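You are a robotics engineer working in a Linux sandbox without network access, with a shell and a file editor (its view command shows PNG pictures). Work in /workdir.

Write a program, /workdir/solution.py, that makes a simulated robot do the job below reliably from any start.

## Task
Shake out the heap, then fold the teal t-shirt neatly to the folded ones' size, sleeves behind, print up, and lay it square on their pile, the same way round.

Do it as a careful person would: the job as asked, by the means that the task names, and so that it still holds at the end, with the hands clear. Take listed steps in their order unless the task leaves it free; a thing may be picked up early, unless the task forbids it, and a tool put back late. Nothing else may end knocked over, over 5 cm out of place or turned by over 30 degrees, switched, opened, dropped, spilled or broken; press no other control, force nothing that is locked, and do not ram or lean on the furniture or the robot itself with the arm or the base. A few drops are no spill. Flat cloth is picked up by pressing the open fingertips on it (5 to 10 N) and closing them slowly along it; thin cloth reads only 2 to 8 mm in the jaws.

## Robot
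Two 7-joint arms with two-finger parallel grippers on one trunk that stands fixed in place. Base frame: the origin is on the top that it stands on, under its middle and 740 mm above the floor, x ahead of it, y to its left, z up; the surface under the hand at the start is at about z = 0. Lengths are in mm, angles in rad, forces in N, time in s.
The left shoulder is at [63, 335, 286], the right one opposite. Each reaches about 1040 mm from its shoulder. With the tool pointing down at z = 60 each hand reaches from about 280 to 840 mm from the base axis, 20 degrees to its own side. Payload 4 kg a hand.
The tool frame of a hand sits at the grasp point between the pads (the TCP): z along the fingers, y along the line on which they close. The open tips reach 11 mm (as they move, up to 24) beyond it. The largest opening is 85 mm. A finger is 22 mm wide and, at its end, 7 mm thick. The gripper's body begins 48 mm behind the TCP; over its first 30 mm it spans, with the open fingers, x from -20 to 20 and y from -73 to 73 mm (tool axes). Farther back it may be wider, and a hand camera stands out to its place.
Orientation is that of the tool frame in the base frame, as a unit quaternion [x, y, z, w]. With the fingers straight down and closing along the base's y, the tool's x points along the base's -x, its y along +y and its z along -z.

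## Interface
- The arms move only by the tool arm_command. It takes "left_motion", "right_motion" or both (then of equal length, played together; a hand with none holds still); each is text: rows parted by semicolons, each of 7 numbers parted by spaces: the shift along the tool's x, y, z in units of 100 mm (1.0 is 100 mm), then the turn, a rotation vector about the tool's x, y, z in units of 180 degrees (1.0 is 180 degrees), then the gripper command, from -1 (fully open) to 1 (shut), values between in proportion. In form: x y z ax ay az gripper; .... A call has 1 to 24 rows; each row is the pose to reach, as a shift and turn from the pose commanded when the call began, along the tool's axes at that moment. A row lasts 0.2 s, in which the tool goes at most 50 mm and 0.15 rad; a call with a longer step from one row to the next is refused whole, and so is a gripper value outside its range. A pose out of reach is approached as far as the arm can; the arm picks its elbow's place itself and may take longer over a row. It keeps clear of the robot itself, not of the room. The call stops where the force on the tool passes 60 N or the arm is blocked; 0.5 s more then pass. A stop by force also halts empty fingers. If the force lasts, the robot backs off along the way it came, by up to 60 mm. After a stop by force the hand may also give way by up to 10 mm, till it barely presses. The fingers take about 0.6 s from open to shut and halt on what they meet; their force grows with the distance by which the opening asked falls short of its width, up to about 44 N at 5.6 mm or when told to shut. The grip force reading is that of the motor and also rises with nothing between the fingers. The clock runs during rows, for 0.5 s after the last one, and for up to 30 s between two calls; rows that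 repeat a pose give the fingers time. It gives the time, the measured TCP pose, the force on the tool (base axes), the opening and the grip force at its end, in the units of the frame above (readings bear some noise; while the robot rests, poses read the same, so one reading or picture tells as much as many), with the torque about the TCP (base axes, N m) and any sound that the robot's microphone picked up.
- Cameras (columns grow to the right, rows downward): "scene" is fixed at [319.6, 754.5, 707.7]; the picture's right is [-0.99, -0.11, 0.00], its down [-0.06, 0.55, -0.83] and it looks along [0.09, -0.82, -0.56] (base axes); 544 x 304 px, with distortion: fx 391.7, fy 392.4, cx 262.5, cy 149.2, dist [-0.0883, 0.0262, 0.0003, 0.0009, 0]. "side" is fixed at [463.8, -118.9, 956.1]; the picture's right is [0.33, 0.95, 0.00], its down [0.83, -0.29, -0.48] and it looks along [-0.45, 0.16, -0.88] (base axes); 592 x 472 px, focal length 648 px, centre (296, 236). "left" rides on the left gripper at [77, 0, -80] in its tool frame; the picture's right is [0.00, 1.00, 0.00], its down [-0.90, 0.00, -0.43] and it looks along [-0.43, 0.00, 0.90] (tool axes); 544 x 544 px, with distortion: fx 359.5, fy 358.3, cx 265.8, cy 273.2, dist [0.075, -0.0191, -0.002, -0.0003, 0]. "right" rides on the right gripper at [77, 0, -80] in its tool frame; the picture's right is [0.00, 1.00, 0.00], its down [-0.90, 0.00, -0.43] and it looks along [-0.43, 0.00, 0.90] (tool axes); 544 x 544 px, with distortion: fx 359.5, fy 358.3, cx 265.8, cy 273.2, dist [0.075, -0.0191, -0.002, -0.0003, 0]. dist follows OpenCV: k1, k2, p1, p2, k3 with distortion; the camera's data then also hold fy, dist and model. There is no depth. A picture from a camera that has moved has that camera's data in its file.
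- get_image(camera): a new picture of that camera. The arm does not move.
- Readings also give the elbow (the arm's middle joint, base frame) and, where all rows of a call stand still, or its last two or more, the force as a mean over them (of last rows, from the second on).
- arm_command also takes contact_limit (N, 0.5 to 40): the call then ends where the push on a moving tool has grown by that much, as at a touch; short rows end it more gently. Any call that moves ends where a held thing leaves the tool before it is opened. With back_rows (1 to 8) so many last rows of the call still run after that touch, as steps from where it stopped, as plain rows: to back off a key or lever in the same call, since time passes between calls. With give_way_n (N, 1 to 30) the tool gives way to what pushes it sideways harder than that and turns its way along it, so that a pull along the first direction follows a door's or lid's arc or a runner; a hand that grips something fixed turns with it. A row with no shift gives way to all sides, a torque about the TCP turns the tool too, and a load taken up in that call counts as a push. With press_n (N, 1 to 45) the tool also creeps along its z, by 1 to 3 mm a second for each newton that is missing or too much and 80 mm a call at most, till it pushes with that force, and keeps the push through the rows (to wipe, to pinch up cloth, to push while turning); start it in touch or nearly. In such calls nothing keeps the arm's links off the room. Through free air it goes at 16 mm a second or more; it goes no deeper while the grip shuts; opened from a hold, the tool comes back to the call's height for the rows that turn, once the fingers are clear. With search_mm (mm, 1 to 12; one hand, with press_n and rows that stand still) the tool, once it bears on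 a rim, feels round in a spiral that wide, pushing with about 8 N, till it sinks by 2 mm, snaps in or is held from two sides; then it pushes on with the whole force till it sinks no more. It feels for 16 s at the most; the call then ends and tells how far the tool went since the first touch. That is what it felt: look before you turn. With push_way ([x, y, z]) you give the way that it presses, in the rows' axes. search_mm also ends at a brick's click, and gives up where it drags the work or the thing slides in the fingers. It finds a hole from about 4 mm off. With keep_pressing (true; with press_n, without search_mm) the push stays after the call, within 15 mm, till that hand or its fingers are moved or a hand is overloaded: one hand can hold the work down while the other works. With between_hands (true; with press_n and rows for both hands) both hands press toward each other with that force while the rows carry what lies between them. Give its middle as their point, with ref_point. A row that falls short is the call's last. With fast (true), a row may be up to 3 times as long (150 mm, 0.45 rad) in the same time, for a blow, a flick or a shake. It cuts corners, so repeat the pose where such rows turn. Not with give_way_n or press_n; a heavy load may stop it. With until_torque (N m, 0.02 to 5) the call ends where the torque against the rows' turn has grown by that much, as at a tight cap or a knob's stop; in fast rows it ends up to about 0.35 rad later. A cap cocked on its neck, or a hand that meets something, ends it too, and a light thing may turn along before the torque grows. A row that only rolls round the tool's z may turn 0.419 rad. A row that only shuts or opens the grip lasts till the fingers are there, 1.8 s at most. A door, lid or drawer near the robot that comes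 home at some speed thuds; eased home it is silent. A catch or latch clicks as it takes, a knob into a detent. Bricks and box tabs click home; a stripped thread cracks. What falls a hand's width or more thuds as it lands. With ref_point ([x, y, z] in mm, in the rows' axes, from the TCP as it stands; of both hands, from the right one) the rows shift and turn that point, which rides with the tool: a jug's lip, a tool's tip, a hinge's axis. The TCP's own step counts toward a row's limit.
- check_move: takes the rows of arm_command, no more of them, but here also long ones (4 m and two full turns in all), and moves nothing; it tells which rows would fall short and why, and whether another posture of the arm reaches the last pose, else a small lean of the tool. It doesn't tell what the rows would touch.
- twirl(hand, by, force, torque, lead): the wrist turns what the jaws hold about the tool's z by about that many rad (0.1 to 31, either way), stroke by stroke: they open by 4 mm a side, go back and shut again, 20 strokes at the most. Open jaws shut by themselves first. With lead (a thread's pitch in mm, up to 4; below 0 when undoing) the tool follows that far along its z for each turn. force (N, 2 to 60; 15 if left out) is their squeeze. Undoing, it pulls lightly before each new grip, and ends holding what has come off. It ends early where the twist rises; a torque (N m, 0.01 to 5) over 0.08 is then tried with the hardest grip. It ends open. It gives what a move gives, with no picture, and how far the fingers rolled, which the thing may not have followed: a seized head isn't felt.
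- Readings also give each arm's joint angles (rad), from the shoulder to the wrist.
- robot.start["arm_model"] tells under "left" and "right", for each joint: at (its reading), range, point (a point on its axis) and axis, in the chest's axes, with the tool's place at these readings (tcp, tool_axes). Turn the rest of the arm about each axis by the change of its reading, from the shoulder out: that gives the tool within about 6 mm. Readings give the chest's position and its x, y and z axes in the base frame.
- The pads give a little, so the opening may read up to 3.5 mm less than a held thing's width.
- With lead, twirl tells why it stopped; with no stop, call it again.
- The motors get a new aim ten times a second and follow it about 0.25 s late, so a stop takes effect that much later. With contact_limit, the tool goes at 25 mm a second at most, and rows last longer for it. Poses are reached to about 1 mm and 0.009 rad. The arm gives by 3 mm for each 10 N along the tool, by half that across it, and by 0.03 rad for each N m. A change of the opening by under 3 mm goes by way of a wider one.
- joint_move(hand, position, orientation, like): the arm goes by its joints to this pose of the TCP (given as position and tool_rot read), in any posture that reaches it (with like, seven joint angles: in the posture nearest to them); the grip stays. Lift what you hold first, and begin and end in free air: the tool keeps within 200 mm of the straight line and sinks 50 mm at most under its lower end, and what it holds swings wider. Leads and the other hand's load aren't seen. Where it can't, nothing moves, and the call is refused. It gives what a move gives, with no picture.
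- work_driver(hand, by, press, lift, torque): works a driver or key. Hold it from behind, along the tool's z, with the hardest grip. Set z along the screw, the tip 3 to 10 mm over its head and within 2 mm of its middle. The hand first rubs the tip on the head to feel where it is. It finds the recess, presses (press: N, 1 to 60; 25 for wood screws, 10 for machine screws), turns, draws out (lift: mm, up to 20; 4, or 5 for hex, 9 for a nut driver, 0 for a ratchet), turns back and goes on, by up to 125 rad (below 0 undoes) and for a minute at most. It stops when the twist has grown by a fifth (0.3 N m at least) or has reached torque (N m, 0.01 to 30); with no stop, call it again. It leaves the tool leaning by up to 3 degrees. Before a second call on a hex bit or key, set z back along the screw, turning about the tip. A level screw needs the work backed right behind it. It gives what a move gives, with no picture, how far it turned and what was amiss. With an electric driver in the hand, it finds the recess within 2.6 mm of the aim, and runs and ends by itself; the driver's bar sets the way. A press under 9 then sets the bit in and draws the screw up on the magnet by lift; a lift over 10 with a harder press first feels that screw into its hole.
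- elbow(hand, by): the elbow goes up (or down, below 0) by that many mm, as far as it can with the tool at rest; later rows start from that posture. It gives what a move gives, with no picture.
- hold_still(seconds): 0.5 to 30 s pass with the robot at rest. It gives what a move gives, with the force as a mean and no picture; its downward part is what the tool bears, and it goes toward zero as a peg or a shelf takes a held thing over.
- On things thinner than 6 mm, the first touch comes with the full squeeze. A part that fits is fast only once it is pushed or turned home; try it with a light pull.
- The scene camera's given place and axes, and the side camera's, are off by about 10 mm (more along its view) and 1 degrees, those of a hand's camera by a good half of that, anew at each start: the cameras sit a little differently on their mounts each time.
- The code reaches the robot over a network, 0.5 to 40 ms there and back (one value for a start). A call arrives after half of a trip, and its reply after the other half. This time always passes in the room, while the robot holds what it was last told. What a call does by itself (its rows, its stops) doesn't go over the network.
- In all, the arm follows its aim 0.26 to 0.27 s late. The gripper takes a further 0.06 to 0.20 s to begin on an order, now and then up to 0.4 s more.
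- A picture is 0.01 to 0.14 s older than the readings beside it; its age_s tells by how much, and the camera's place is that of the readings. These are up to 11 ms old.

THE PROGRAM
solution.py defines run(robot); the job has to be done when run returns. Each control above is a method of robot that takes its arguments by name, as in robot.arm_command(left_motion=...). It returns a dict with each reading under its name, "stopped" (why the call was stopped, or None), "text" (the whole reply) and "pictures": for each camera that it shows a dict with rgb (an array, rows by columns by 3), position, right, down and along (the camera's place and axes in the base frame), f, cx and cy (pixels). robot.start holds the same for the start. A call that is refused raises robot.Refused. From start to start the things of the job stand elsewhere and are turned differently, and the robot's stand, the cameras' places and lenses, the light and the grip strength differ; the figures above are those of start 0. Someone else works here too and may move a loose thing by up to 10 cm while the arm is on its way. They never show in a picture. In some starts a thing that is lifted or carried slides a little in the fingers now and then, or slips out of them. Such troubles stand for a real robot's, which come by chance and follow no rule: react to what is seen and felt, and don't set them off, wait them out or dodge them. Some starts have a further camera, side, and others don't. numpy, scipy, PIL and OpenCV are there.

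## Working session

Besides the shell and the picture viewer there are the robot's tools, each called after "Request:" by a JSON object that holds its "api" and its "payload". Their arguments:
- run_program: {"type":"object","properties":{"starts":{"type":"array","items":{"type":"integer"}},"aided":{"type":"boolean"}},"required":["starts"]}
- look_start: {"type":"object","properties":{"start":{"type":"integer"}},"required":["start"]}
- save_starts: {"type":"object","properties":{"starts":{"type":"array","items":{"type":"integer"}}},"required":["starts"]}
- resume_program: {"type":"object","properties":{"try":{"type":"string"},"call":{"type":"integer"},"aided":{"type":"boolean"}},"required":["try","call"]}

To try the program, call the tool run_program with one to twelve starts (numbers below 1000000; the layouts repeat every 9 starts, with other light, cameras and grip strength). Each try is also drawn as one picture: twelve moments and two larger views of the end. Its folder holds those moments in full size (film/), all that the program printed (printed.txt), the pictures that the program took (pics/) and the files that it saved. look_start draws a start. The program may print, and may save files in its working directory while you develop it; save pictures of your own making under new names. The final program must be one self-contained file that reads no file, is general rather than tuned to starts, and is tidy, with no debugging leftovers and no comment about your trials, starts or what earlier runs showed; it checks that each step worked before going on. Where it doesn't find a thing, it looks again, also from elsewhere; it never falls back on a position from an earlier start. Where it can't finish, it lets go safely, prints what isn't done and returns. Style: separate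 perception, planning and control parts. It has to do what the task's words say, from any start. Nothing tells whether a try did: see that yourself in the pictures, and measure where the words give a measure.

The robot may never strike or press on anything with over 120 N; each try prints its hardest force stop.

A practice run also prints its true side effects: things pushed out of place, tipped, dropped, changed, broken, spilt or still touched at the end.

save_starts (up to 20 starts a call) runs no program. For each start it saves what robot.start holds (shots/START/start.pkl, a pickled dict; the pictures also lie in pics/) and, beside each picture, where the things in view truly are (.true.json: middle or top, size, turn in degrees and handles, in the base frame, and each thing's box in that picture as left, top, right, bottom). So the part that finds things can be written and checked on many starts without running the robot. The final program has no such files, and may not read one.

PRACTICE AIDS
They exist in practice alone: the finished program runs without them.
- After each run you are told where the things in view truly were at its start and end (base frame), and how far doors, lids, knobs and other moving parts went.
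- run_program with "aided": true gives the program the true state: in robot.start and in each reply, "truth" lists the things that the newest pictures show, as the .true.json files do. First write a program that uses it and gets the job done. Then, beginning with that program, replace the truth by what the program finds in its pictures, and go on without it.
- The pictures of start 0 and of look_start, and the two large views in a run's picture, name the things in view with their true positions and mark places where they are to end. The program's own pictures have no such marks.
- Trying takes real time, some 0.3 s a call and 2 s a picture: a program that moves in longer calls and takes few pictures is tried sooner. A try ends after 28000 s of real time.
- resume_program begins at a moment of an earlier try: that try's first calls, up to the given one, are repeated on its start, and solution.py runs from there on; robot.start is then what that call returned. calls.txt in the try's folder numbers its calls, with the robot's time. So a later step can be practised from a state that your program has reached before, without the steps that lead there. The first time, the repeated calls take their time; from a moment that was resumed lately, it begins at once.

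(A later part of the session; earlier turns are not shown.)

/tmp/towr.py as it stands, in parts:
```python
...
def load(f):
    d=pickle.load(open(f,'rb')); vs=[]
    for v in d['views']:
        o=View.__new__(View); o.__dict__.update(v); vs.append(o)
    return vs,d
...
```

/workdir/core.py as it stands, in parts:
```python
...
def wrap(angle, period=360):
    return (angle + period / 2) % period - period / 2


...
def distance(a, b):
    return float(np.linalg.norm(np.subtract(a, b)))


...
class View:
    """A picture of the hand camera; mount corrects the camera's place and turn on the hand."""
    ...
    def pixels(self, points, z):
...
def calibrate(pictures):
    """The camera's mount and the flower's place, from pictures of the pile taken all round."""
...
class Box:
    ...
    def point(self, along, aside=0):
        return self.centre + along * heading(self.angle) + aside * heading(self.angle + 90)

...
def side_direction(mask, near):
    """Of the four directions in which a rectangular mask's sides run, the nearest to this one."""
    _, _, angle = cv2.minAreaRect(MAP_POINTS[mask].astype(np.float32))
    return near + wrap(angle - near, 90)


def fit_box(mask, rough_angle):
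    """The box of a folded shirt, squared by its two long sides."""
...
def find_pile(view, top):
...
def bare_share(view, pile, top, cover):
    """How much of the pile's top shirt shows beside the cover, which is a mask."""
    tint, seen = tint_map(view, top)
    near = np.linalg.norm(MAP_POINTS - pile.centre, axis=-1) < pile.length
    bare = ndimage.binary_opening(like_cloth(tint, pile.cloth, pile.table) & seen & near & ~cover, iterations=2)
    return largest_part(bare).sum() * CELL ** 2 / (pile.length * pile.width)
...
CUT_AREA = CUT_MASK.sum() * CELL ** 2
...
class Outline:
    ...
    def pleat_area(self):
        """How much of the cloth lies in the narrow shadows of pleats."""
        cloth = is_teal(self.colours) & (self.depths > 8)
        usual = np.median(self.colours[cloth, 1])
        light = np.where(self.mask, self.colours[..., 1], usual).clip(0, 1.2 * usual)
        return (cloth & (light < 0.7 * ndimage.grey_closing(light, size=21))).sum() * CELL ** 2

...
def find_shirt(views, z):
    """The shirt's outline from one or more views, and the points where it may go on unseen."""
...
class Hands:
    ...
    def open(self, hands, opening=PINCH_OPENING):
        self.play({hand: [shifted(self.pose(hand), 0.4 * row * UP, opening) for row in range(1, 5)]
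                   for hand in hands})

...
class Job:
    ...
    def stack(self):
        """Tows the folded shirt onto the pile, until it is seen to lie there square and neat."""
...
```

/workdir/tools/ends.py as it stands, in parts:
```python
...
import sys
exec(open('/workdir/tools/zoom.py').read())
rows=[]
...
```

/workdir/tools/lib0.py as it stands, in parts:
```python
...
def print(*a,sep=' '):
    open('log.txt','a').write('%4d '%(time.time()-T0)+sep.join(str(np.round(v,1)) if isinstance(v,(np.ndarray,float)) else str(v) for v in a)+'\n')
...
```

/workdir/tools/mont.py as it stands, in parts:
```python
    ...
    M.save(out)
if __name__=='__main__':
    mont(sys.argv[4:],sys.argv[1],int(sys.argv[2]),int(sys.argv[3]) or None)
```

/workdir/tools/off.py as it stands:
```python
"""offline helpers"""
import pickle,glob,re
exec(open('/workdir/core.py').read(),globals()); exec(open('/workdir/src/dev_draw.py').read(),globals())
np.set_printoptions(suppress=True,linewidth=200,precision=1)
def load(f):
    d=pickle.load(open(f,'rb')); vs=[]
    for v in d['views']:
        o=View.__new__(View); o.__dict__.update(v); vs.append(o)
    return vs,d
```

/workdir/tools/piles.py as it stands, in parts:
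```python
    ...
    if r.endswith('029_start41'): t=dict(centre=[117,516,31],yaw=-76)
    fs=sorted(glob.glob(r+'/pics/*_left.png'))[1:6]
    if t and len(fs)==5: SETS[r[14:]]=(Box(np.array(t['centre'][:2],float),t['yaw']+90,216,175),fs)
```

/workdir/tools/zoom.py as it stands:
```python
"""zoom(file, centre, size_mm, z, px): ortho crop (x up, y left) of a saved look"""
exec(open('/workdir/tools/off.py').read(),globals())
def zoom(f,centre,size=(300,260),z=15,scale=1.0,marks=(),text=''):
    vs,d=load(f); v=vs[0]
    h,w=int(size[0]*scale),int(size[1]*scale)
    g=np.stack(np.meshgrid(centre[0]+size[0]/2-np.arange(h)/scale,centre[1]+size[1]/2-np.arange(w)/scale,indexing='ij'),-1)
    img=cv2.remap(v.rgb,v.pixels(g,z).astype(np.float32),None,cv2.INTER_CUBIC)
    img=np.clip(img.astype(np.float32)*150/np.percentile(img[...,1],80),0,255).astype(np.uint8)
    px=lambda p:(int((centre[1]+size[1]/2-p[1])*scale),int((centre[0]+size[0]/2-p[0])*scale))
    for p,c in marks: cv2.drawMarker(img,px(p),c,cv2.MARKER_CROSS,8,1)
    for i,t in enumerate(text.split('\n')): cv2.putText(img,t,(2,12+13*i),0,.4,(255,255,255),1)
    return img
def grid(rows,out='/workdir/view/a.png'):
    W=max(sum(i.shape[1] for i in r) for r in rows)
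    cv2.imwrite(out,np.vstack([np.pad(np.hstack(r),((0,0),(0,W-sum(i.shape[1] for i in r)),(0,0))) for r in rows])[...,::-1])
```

Request:
{"api": "run_program", "payload": {"starts": [66,67,68,69,70,71,72,73,74,75,76,77]}}

```text
start 66: the program ran to its end; ended at 601 s after 289 calls; force stops 0; side effects: none; picture: runs/043_start66/film.png
truly, at the start (base frame, mm): teal t-shirt middle [186.0, 28.0, 32.0], its own corners (two of the hem, then the upper outer ends) [[190.0, -51.0, 1.0], [181.0, 21.0, 1.0], [284.0, 77.0, 1.0], [109.0, -27.0, 1.0]], the middle of its top edge [208.0, 112.0, 5.0], 20% lying open; shirt basket middle [342.0, -280.0, 25.0], turned 168.0 degrees
truly, at the end (base frame, mm): teal t-shirt middle [117.0, 533.0, 54.0], its own corners (two of the hem, then the upper outer ends) [[183.0, 552.0, 48.0], [209.0, 492.0, 56.0], [127.0, 516.0, 54.0], [129.0, 638.0, 46.0]], the middle of its top edge [240.0, 578.0, 43.0], 29% lying open; shirt basket middle [342.0, -280.0, 25.0], turned 168.0 degrees

start 67: the program ran to its end; ended at 339 s after 149 calls; force stops 0; side effects: none; picture: runs/043_start67/film.png
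truly, at the start (base frame, mm): teal t-shirt middle [186.0, 28.0, 32.0], its own corners (two of the hem, then the upper outer ends) [[190.0, -51.0, 1.0], [181.0, 21.0, 1.0], [284.0, 78.0, 1.0], [109.0, -27.0, 1.0]], the middle of its top edge [208.0, 112.0, 5.0], 20% lying open; shirt basket middle [344.0, -294.0, 25.0], turned 173.0 degrees
truly, at the end (base frame, mm): teal t-shirt middle [134.0, 524.0, 55.0], its own corners (two of the hem, then the upper outer ends) [[202.0, 592.0, 45.0], [236.0, 498.0, 49.0], [125.0, 495.0, 53.0], [203.0, 540.0, 57.0]], the middle of its top edge [254.0, 546.0, 43.0], 28% lying open; shirt basket middle [344.0, -294.0, 25.0], turned 173.0 degrees; folded yellow t-shirt middle [143.0, 522.0, 31.0], turned -75.0 degrees; folded pink t-shirt middle [142.0, 531.0, 10.0], turned -77.0 degrees

start 68: the program ran to its end; ended at 488 s after 225 calls; force stops 0; side effects: none; picture: runs/043_start68/film.png
truly, at the start (base frame, mm): teal t-shirt middle [186.0, 28.0, 32.0], its own corners (two of the hem, then the upper outer ends) [[190.0, -51.0, 1.0], [181.0, 21.0, 1.0], [284.0, 78.0, 1.0], [109.0, -27.0, 1.0]], the middle of its top edge [208.0, 112.0, 5.0], 20% lying open; shirt basket middle [379.0, -313.0, 25.0], turned -176.0 degrees
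truly, at the end (base frame, mm): teal t-shirt middle [109.0, 521.0, 54.0], its own corners (two of the hem, then the upper outer ends) [[183.0, 545.0, 49.0], [209.0, 505.0, 45.0], [108.0, 523.0, 47.0], [166.0, 503.0, 54.0]], the middle of its top edge [219.0, 557.0, 43.0], 27% lying open; shirt basket middle [379.0, -313.0, 25.0], turned -176.0 degrees; folded yellow t-shirt middle [117.0, 516.0, 31.0], turned -77.0 degrees; folded pink t-shirt middle [116.0, 525.0, 10.0], turned -79.0 degrees

start 69: the program ran to its end; ended at 334 s after 148 calls; force stops 0; side effects: none; picture: runs/043_start69/film.png
truly, at the start (base frame, mm): teal t-shirt middle [204.0, 22.0, 32.0], its own corners (two of the hem, then the upper outer ends) [[200.0, 101.0, 1.0], [209.0, 29.0, 1.0], [106.0, -27.0, 1.0], [281.0, 77.0, 1.0]], the middle of its top edge [182.0, -62.0, 5.0], 20% lying open; shirt basket middle [338.0, -311.0, 25.0], turned 179.0 degrees
truly, at the end (base frame, mm): teal t-shirt middle [159.0, 524.0, 55.0], its own corners (two of the hem, then the upper outer ends) [[246.0, 551.0, 50.0], [247.0, 501.0, 56.0], [188.0, 483.0, 51.0], [223.0, 503.0, 67.0]], the middle of its top edge [267.0, 553.0, 42.0], 27% lying open; shirt basket middle [338.0, -311.0, 25.0], turned 179.0 degrees; folded yellow t-shirt middle [156.0, 531.0, 31.0], turned -75.0 degrees; folded pink t-shirt middle [155.0, 540.0, 10.0], turned -78.0 degrees

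start 70: the program ran to its end; ended at 346 s after 165 calls; force stops 0; side effects: none; picture: runs/043_start70/film.png
truly, at the start (base frame, mm): teal t-shirt middle [186.0, 28.0, 32.0], its own corners (two of the hem, then the upper outer ends) [[190.0, -51.0, 1.0], [181.0, 21.0, 1.0], [284.0, 77.0, 1.0], [109.0, -27.0, 1.0]], the middle of its top edge [208.0, 112.0, 5.0], 20% lying open; shirt basket middle [374.0, -313.0, 25.0], turned -177.0 degrees
truly, at the end (base frame, mm): teal t-shirt middle [149.0, 520.0, 56.0], its own corners (two of the hem, then the upper outer ends) [[227.0, 533.0, 48.0], [234.0, 485.0, 52.0], [168.0, 484.0, 46.0], [142.0, 614.0, 39.0]], the middle of its top edge [263.0, 546.0, 43.0], 27% lying open; shirt basket middle [374.0, -313.0, 25.0], turned -177.0 degrees; folded yellow t-shirt middle [159.0, 522.0, 31.0], turned -83.0 degrees; folded pink t-shirt middle [160.0, 530.0, 10.0], turned -86.0 degrees

start 71: the program ran to its end; ended at 317 s after 147 calls; force stops 0; side effects: none; picture: runs/043_start71/film.png
truly, at the start (base frame, mm): teal t-shirt middle [204.0, 22.0, 32.0], its own corners (two of the hem, then the upper outer ends) [[200.0, 101.0, 1.0], [209.0, 29.0, 1.0], [106.0, -27.0, 1.0], [281.0, 77.0, 1.0]], the middle of its top edge [182.0, -62.0, 5.0], 20% lying open; shirt basket middle [337.0, -283.0, 25.0], turned 173.0 degrees
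truly, at the end (base frame, mm): teal t-shirt middle [144.0, 541.0, 55.0], its own corners (two of the hem, then the upper outer ends) [[227.0, 561.0, 50.0], [222.0, 486.0, 55.0], [162.0, 539.0, 47.0], [146.0, 634.0, 33.0]], the middle of its top edge [258.0, 548.0, 43.0], 29% lying open; shirt basket middle [337.0, -283.0, 25.0], turned 173.0 degrees; folded yellow t-shirt middle [150.0, 541.0, 31.0], turned -80.0 degrees; folded pink t-shirt middle [150.0, 550.0, 10.0], turned -83.0 degrees

start 72: the program ran to its end; ended at 305 s after 145 calls; force stops 0; side effects: none; picture: runs/043_start72/film.png
truly, at the start (base frame, mm): teal t-shirt middle [204.0, 22.0, 32.0], its own corners (two of the hem, then the upper outer ends) [[200.0, 101.0, 1.0], [209.0, 29.0, 1.0], [106.0, -27.0, 1.0], [281.0, 77.0, 1.0]], the middle of its top edge [182.0, -62.0, 5.0], 20% lying open; shirt basket middle [361.0, -305.0, 25.0], turned 178.0 degrees
truly, at the end (base frame, mm): teal t-shirt middle [164.0, 528.0, 55.0], its own corners (two of the hem, then the upper outer ends) [[235.0, 569.0, 57.0], [245.0, 530.0, 50.0], [201.0, 501.0, 50.0], [138.0, 600.0, 50.0]], the middle of its top edge [269.0, 561.0, 43.0], 28% lying open; shirt basket middle [361.0, -305.0, 25.0], turned 178.0 degrees; folded yellow t-shirt middle [173.0, 535.0, 31.0], turned -70.0 degrees

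start 73: the program ran to its end; ended at 379 s after 153 calls; force stops 0; side effects: none; picture: runs/043_start73/film.png
truly, at the start (base frame, mm): teal t-shirt middle [204.0, 22.0, 32.0], its own corners (two of the hem, then the upper outer ends) [[200.0, 101.0, 1.0], [209.0, 29.0, 1.0], [106.0, -27.0, 1.0], [281.0, 77.0, 1.0]], the middle of its top edge [182.0, -62.0, 5.0], 20% lying open; shirt basket middle [394.0, -295.0, 25.0], turned -169.0 degrees; folded yellow t-shirt middle [203.0, 530.0, 31.0], turned -80.0 degrees
truly, at the end (base frame, mm): teal t-shirt middle [193.0, 528.0, 54.0], its own corners (two of the hem, then the upper outer ends) [[281.0, 526.0, 48.0], [274.0, 472.0, 51.0], [204.0, 485.0, 52.0], [206.0, 614.0, 43.0]], the middle of its top edge [301.0, 559.0, 43.0], 29% lying open; shirt basket middle [394.0, -295.0, 25.0], turned -169.0 degrees; folded yellow t-shirt middle [203.0, 530.0, 31.0], turned -80.0 degrees; folded pink t-shirt middle [203.0, 539.0, 10.0], turned -83.0 degrees

start 74: the program ran to its end; ended at 340 s after 153 calls; force stops 0; side effects: none; picture: runs/043_start74/film.png
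truly, at the start (base frame, mm): teal t-shirt middle [204.0, 22.0, 32.0], its own corners (two of the hem, then the upper outer ends) [[200.0, 101.0, 1.0], [209.0, 29.0, 1.0], [106.0, -27.0, 1.0], [281.0, 77.0, 1.0]], the middle of its top edge [182.0, -62.0, 5.0], 20% lying open; shirt basket middle [372.0, -285.0, 25.0], turned 166.0 degrees
truly, at the end (base frame, mm): teal t-shirt middle [179.0, 540.0, 55.0], its own corners (two of the hem, then the upper outer ends) [[245.0, 590.0, 48.0], [259.0, 565.0, 54.0], [225.0, 481.0, 59.0], [236.0, 572.0, 62.0]], the middle of its top edge [276.0, 584.0, 43.0], 28% lying open; shirt basket middle [372.0, -285.0, 25.0], turned 166.0 degrees; folded yellow t-shirt middle [184.0, 536.0, 31.0], turned -63.0 degrees; folded pink t-shirt middle [181.0, 534.0, 10.0], turned -65.0 degrees

start 75: the program ran to its end; ended at 378 s after 168 calls; force stops 0; side effects: none; picture: runs/043_start75/film.png
truly, at the start (base frame, mm): teal t-shirt middle [186.0, 28.0, 32.0], its own corners (two of the hem, then the upper outer ends) [[190.0, -51.0, 1.0], [181.0, 21.0, 1.0], [284.0, 78.0, 1.0], [109.0, -27.0, 1.0]], the middle of its top edge [208.0, 112.0, 5.0], 20% lying open; shirt basket middle [342.0, -279.0, 25.0], turned 168.0 degrees
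truly, at the end (base frame, mm): teal t-shirt middle [121.0, 537.0, 55.0], its own corners (two of the hem, then the upper outer ends) [[189.0, 573.0, 55.0], [208.0, 537.0, 57.0], [148.0, 582.0, 52.0], [177.0, 510.0, 55.0]], the middle of its top edge [221.0, 586.0, 43.0], 27% lying open; shirt basket middle [342.0, -279.0, 25.0], turned 168.0 degrees; folded yellow t-shirt middle [128.0, 533.0, 31.0], turned -70.0 degrees; folded pink t-shirt middle [126.0, 538.0, 10.0], turned -73.0 degrees

start 76: the program ran to its end; ended at 294 s after 146 calls; force stops 0; side effects: none; picture: runs/043_start76/film.png
truly, at the start (base frame, mm): teal t-shirt middle [186.0, 28.0, 32.0], its own corners (two of the hem, then the upper outer ends) [[190.0, -51.0, 1.0], [181.0, 21.0, 1.0], [284.0, 77.0, 1.0], [109.0, -27.0, 1.0]], the middle of its top edge [208.0, 112.0, 5.0], 20% lying open; shirt basket middle [344.0, -294.0, 25.0], turned 173.0 degrees
truly, at the end (base frame, mm): teal t-shirt middle [147.0, 522.0, 55.0], its own corners (two of the hem, then the upper outer ends) [[216.0, 558.0, 51.0], [227.0, 503.0, 53.0], [176.0, 501.0, 58.0], [220.0, 494.0, 61.0]], the middle of its top edge [255.0, 544.0, 41.0], 27% lying open; shirt basket middle [344.0, -294.0, 25.0], turned 173.0 degrees; folded yellow t-shirt middle [143.0, 522.0, 31.0], turned -75.0 degrees; folded pink t-shirt middle [142.0, 531.0, 10.0], turned -77.0 degrees

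start 77: the program ran to its end; ended at 323 s after 148 calls; force stops 0; side effects: none; picture: runs/043_start77/film.png
truly, at the start (base frame, mm): teal t-shirt middle [186.0, 28.0, 32.0], its own corners (two of the hem, then the upper outer ends) [[190.0, -51.0, 1.0], [181.0, 21.0, 1.0], [284.0, 78.0, 1.0], [109.0, -27.0, 1.0]], the middle of its top edge [208.0, 112.0, 5.0], 20% lying open; shirt basket middle [379.0, -313.0, 25.0], turned -176.0 degrees
truly, at the end (base frame, mm): teal t-shirt middle [116.0, 530.0, 54.0], its own corners (two of the hem, then the upper outer ends) [[169.0, 567.0, 56.0], [190.0, 513.0, 52.0], [157.0, 518.0, 59.0], [189.0, 550.0, 55.0]], the middle of its top edge [225.0, 570.0, 34.0], 29% lying open; shirt basket middle [379.0, -313.0, 25.0], turned -176.0 degrees; folded yellow t-shirt middle [116.0, 516.0, 31.0], turned -76.0 degrees; folded pink t-shirt middle [115.0, 526.0, 10.0], turned -79.0 degrees
```

```bash
cd /workdir; cmp solution.py old/solution_v7.py && echo same; for r in runs/043_*; do echo $r $(ls $r/pics | wc -l) "printed: $(cat $r/printed.txt)"; done; ls runs/043_start66 runs/043_start66/film; ls runs/043_start66/pics | head -20; tail -5 runs/043_start66/calls.txt | cut -c1-300; cat runs/043_start66/pics/$(ls runs/043_start66/pics | grep json | tail -1)
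```

```text
same
runs/043_start66 58 printed: 
runs/043_start67 40 printed: 
runs/043_start68 50 printed: 
runs/043_start69 40 printed: 
runs/043_start70 44 printed: 
runs/043_start71 40 printed: 
runs/043_start72 40 printed: 
runs/043_start73 42 printed: 
runs/043_start74 42 printed: 
runs/043_start75 42 printed: 
runs/043_start76 42 printed: 
runs/043_start77 40 printed: 
runs/043_start66:
calls.txt
film
film.png
pics
printed.txt
solution.py

runs/043_start66/film:
00_0s.png
01_28s.png
02_62s.png
03_88s.png
04_117s.png
05_151s.png
06_203s.png
07_259s.png
08_326s.png
09_405s.png
10_508s.png
11_601s.png
000_left.json
000_left.png
000_right.json
000_right.png
000_scene.json
000_scene.png
000_side.json
000_side.png
007_left.json
007_left.png
010_left.json
010_left.png
014_left.json
014_left.png
017_left.json
017_left.png
020_left.json
020_left.png
024_left.json
024_left.png
285 597.9 s arm_command
286 598.0 s check_move
287 601.0 s arm_command
288 601.0 s get_image
289 601.2 s get_image
{"position": [179.5, 552.0, 501.1], "right": [-0.0004, -1.0, -0.0036], "down": [-0.9842, -0.0003, 0.1768], "along": [-0.1768, 0.0036, -0.9842], "f": 359.5, "cx": 265.8, "cy": 273.2, "fy": 358.3, "dist": [0.075, -0.0191, -0.002, -0.0003, 0], "model": "radial", "age_s": 0.088}
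```

View /workdir/runs/043_start66/film.png

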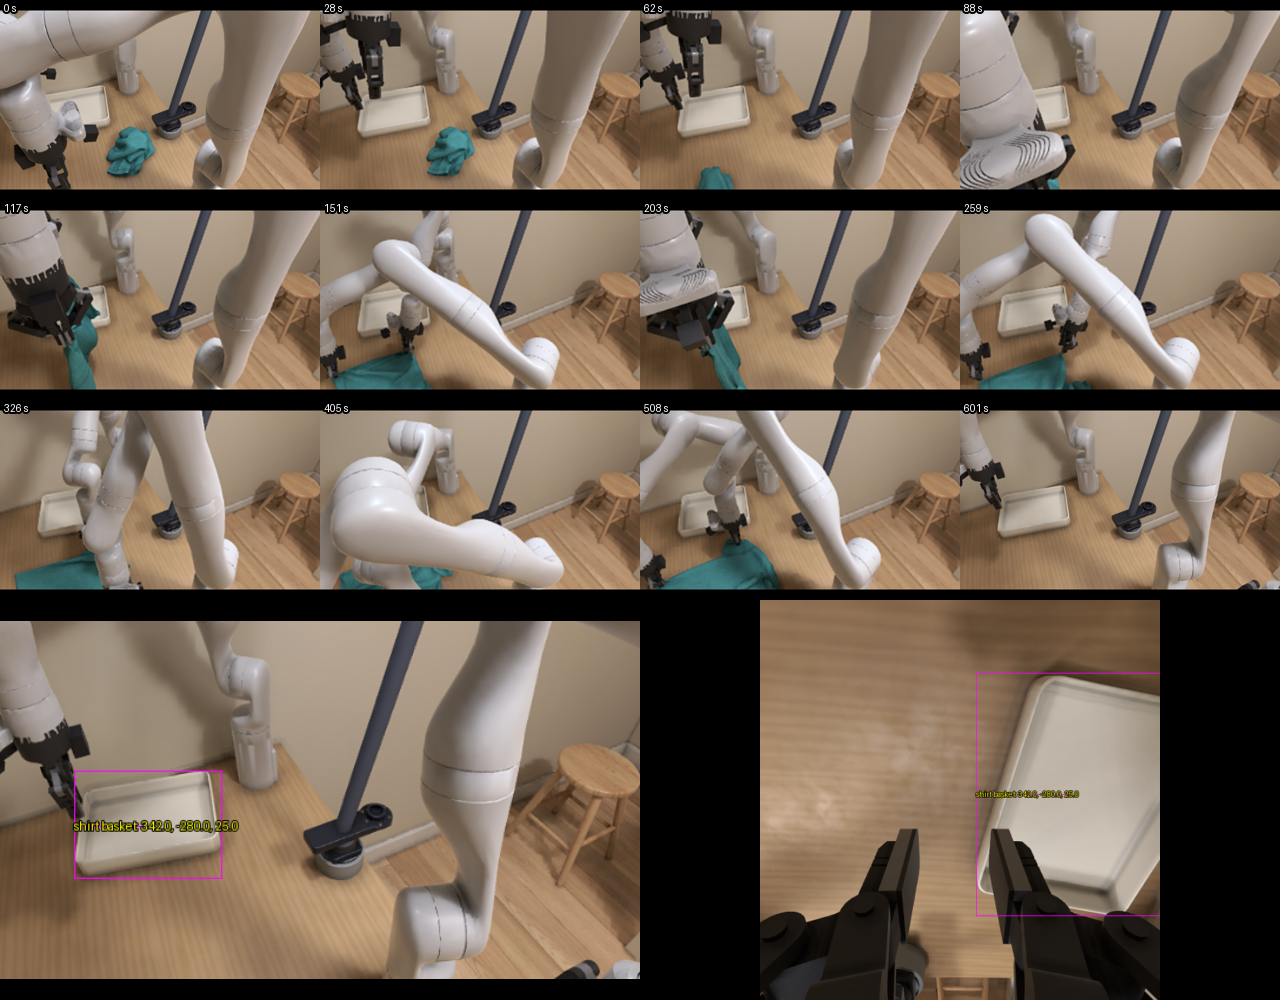

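```bash
cd /workdir && cat > tools/final.py <<'EOF'
"""final.py RUN: measures the end state of runs of the final build from their pics/"""
import sys,json
from PIL import Image
exec(open('/workdir/tools/zoom.py').read())
def pic(f):
    d=json.load(open(f[:-4]+'.json')); d['rgb']=np.array(Image.open(f).convert('RGB')); d['position']=np.array(d['position']); return d
def crop(v,centre,size,z,scale,marks=(),text=''):
    h,w=int(size[0]*scale),int(size[1]*scale)
    g=np.stack(np.meshgrid(centre[0]+size[0]/2-np.arange(h)/scale,centre[1]+size[1]/2-np.arange(w)/scale,indexing='ij'),-1)
    img=cv2.remap(v.rgb,v.pixels(g,z).astype(np.float32),None,cv2.INTER_CUBIC)
    img=np.clip(img.astype(np.float32)*150/np.percentile(img[...,1],80),0,255).astype(np.uint8)
    for p in marks: cv2.drawMarker(img,(int((centre[1]+size[1]/2-p[1])*scale),int((centre[0]+size[0]/2-p[0])*scale)),(255,255,255),cv2.MARKER_CROSS,8,1)
    for i,t in enumerate(text.split('\n')): cv2.putText(img,t,(2,14+15*i),0,.5,(255,255,255),1)
    return img
def session(r):
    fs=sorted(glob.glob(r+'/pics/*_left.png'))[1:]; ps=[pic(f) for f in fs]
    mount,fl=calibrate(ps[:4]); return fs,ps,mount,fl[2]
if __name__=='__main__':
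    rows=[]
    for r in sorted(sum((glob.glob('/workdir/runs/'+p+'*') for p in sys.argv[1:]),[])):
        fs,ps,mount,top=session(r)
        piles=[q for q in (find_pile(View(p,mount),top) for p in ps[4:-2] if p['position'][1]>400) if q]
        pile=piles[-1]; z=top+27; v=View(ps[-1],mount); o,_=find_shirt([v],z)
        b=fit_box(o.mask,side_direction(o.mask,pile.angle))
        print(r[14:],'pile %.0fx%.0f moved %.0f'%(pile.length,pile.width,distance(piles[0].centre,pile.centre)),'teal %.0fx%.0f'%(b.length,b.width),'off %.0f mm %.1f deg'%(distance(b.centre,pile.centre),wrap(b.angle-pile.angle)),'fill %.2f pleat %.0f bare %.2f flower %.0f'%(o.cover*CUT_AREA/b.length/b.width,o.pleat_area(),bare_share(v,pile,top,o.mask),o.flower_area),'pics',len(ps))
        rows.append(crop(v,pile.centre,(320,290),z,1.55,[pile.point(a*pile.length/2,c*pile.width/2) for a in (1,-1) for c in (1,-1)],r[14:]))
    grid([rows[i:i+4] for i in range(0,len(rows),4)])
EOF
python3 tools/final.py 043
```

```text
043_start66 pile 217x177 moved 1 teal 232x184 off 5 mm 0.4 deg fill 0.95 pleat 932 bare 0.00 flower 3708 pics 25
043_start67 pile 217x175 moved 1 teal 217x185 off 7 mm 5.4 deg fill 0.96 pleat 660 bare 0.00 flower 3212 pics 16
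043_start68 pile 218x177 moved 0 teal 217x188 off 6 mm 1.5 deg fill 0.95 pleat 1076 bare 0.00 flower 3512 pics 21
043_start69 pile 215x175 moved 1 teal 215x178 off 9 mm -2.8 deg fill 0.98 pleat 344 bare 0.00 flower 3668 pics 16
043_start70 pile 215x174 moved 1 teal 219x174 off 4 mm 1.3 deg fill 0.96 pleat 536 bare 0.00 flower 3988 pics 18
043_start71 pile 216x175 moved 0 teal 217x190 off 3 mm 0.7 deg fill 0.96 pleat 588 bare 0.00 flower 3600 pics 16
043_start72 pile 217x176 moved 0 teal 217x181 off 6 mm -4.2 deg fill 0.99 pleat 360 bare 0.00 flower 3672 pics 16
043_start73 pile 213x176 moved 4 teal 219x193 off 1 mm -2.1 deg fill 0.94 pleat 832 bare 0.00 flower 3788 pics 17
043_start74 pile 212x175 moved 3 teal 214x185 off 12 mm 3.8 deg fill 0.98 pleat 460 bare 0.00 flower 3708 pics 17
043_start75 pile 215x174 moved 0 teal 214x176 off 9 mm 5.5 deg fill 0.98 pleat 1324 bare 0.00 flower 3592 pics 17
043_start76 pile 220x178 moved 1 teal 222x176 off 11 mm -4.8 deg fill 0.98 pleat 280 bare 0.00 flower 3924 pics 17
043_start77 pile 218x177 moved 0 teal 223x182 off 20 mm 6.0 deg fill 0.96 pleat 248 bare 0.01 flower 3624 pics 16
```

View /workdir/view/a.png

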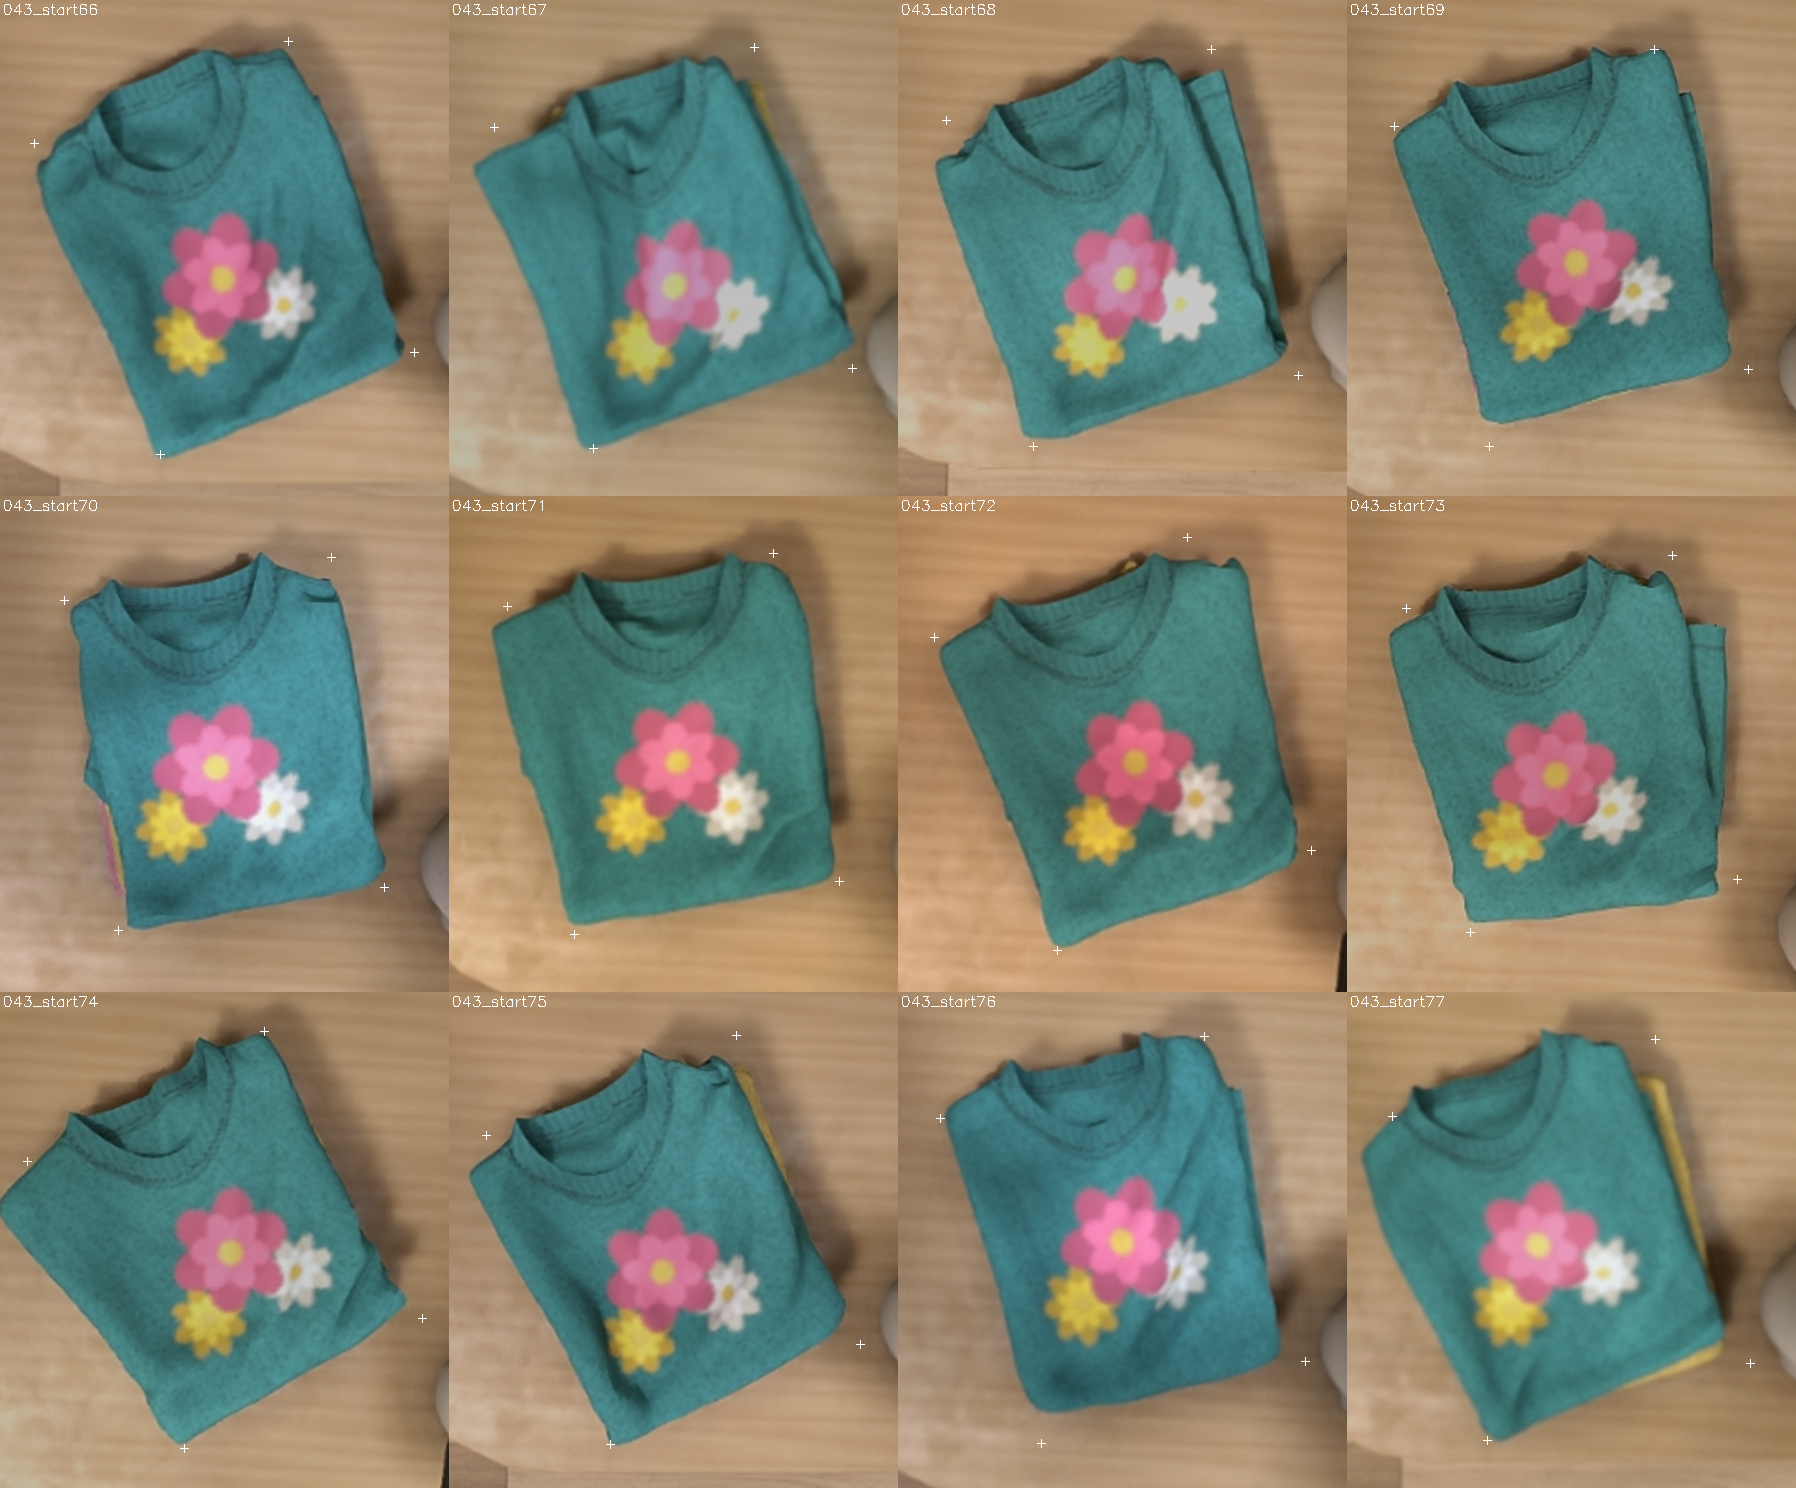

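```bash
cd /workdir && cat runs/043_*/calls.txt | cut -d' ' -f4- | sort | uniq -c; cat > /tmp/seq.py <<'EOF'
exec(open('/workdir/tools/final.py').read().split("if __name__")[0])
def strip(n,scale=0.26):
    r='/workdir/runs/043_start%d'%n; fs,ps,mount,top=session(r); row=[]
    for f,p in list(zip(fs,ps))[5:-1]:
        if p['position'][1]>400: continue
        row.append(crop(View(p,mount),(380,100),(640,640),3,scale,[],'%d:%s'%(n,f[-12:-9])))
    return row
rows=[]
for n in (66,68): 
    a=strip(n,0.36); rows+=[a[i:i+8] for i in range(0,len(a),8)]
grid(rows,'/workdir/view/b.png')
grid([strip(n) for n in (67,69,70,71,72,73,74,75,76,77)],'/workdir/view/c.png')
EOF
python3 /tmp/seq.py
```

```text
   1322 arm_command
    412 check_move
    212 get_image
     90 joint_move
```

View /workdir/view/b.png

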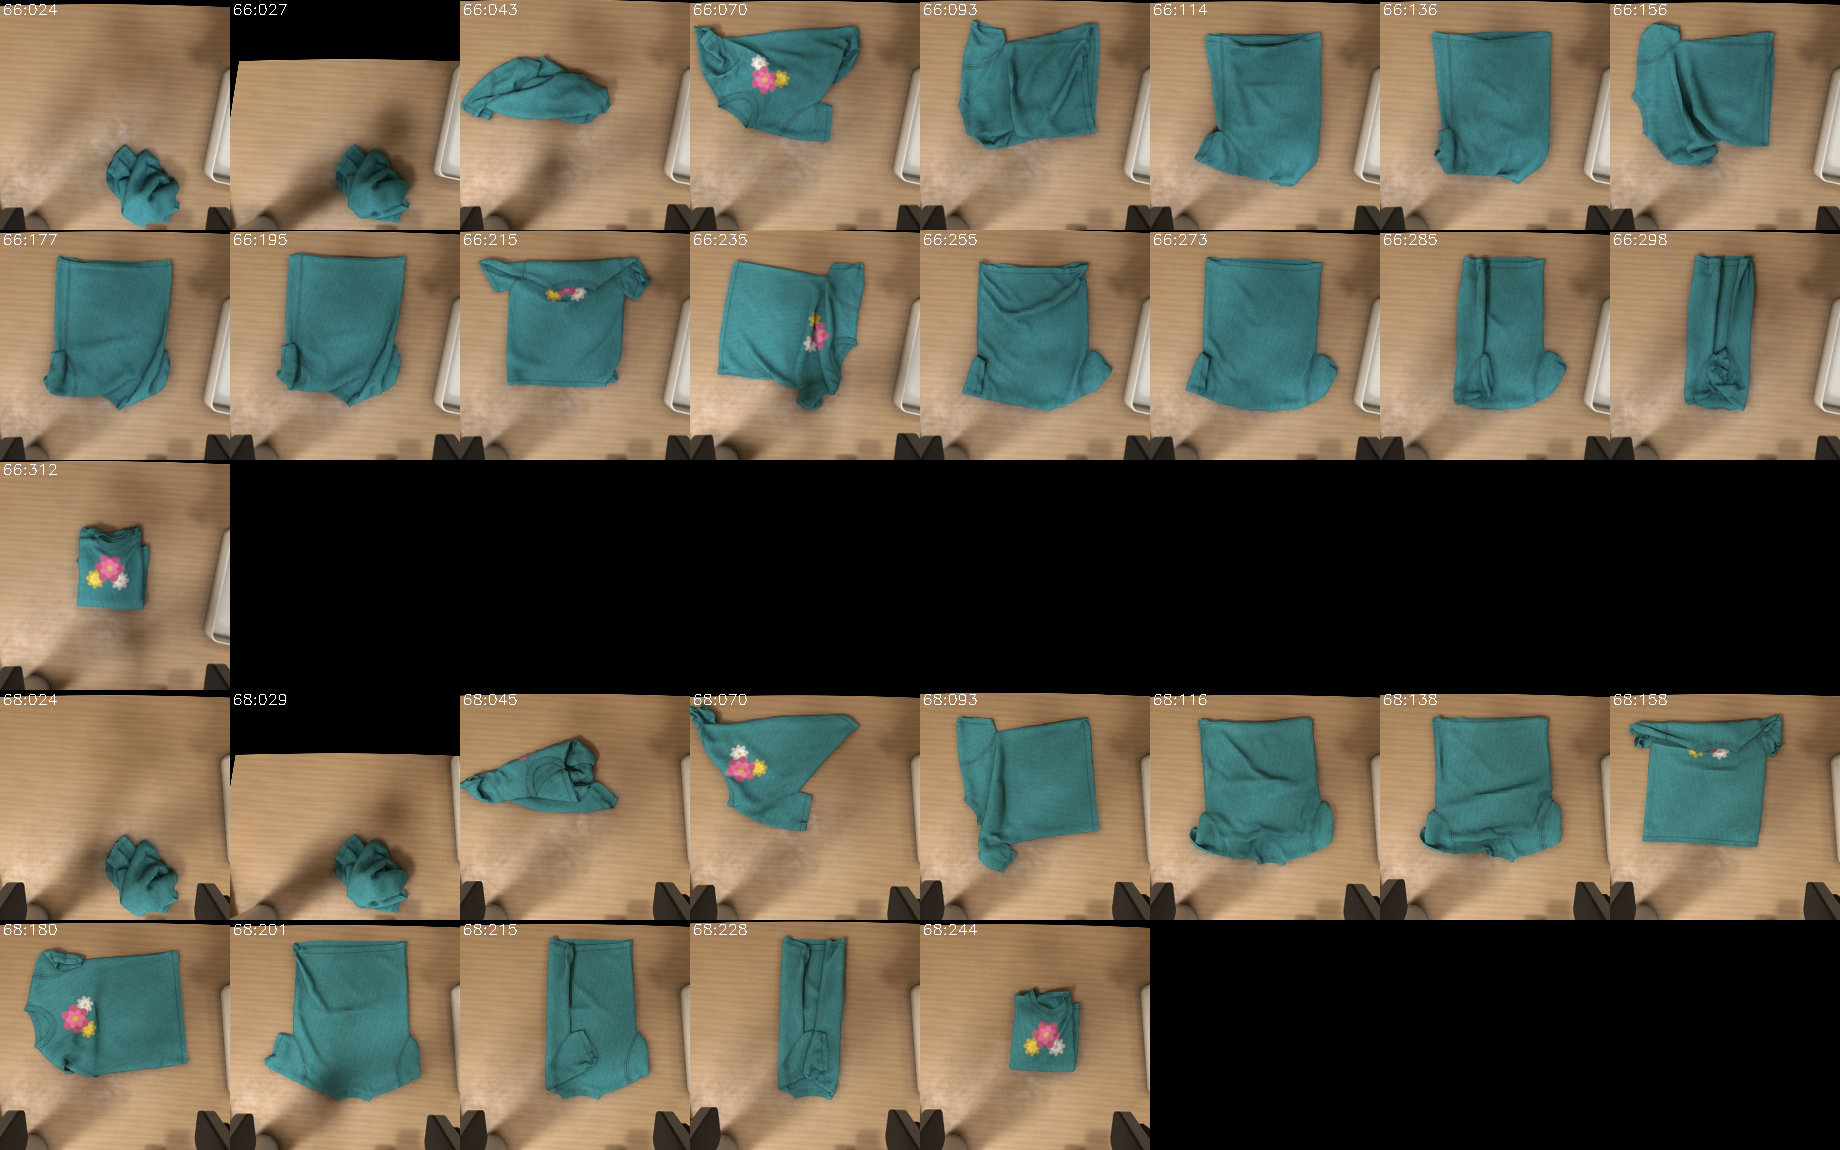

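View /workdir/view/c.png

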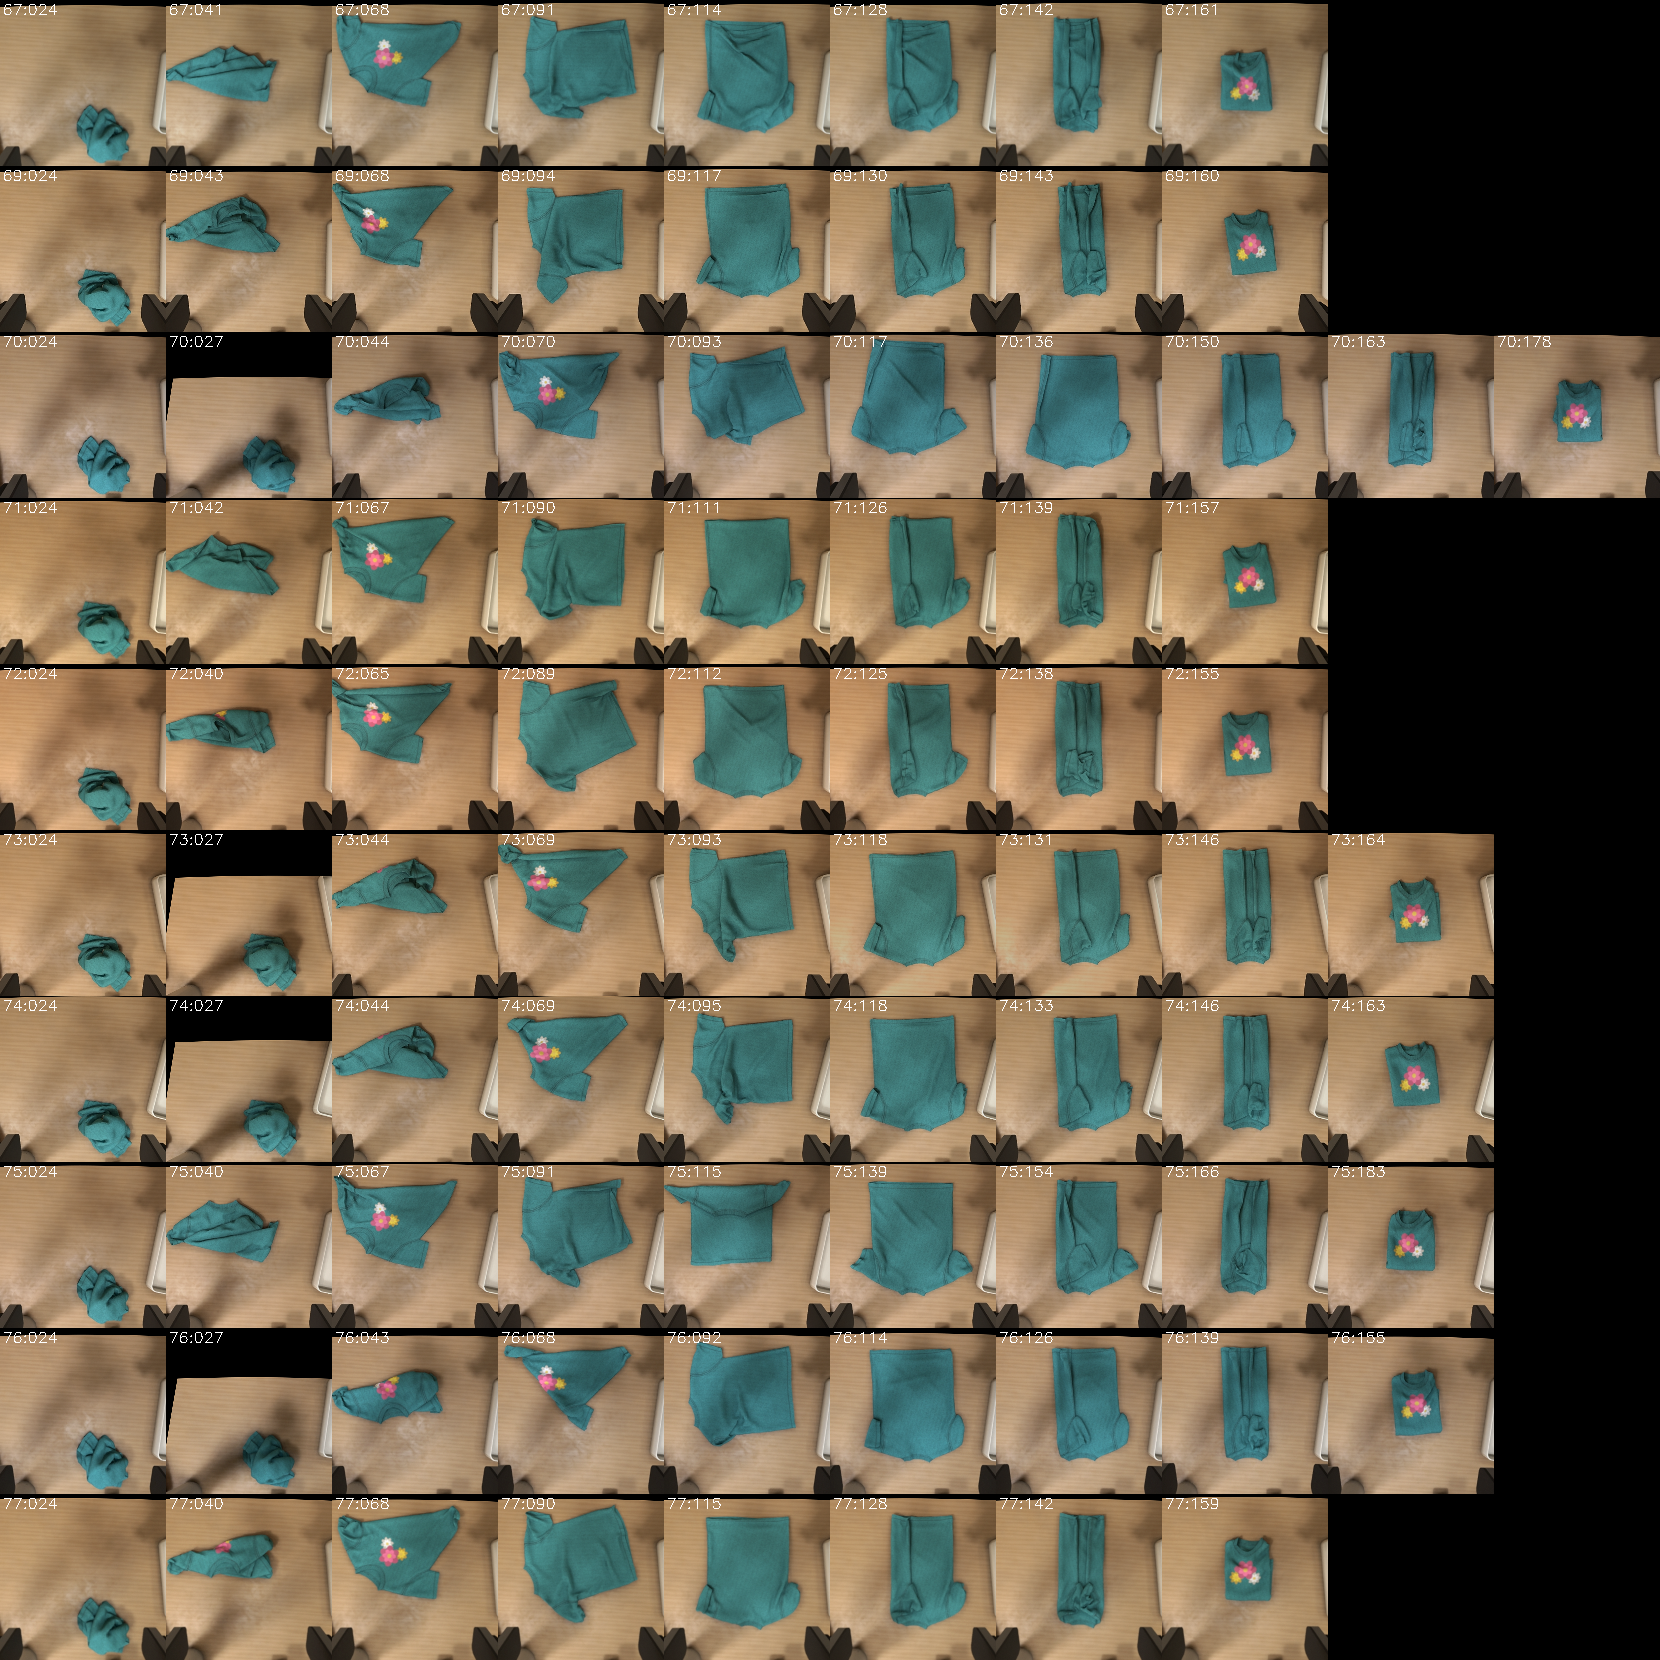

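```bash
cd /workdir; cmp solution.py old/solution_v7.py
```

```text
(no output)
```

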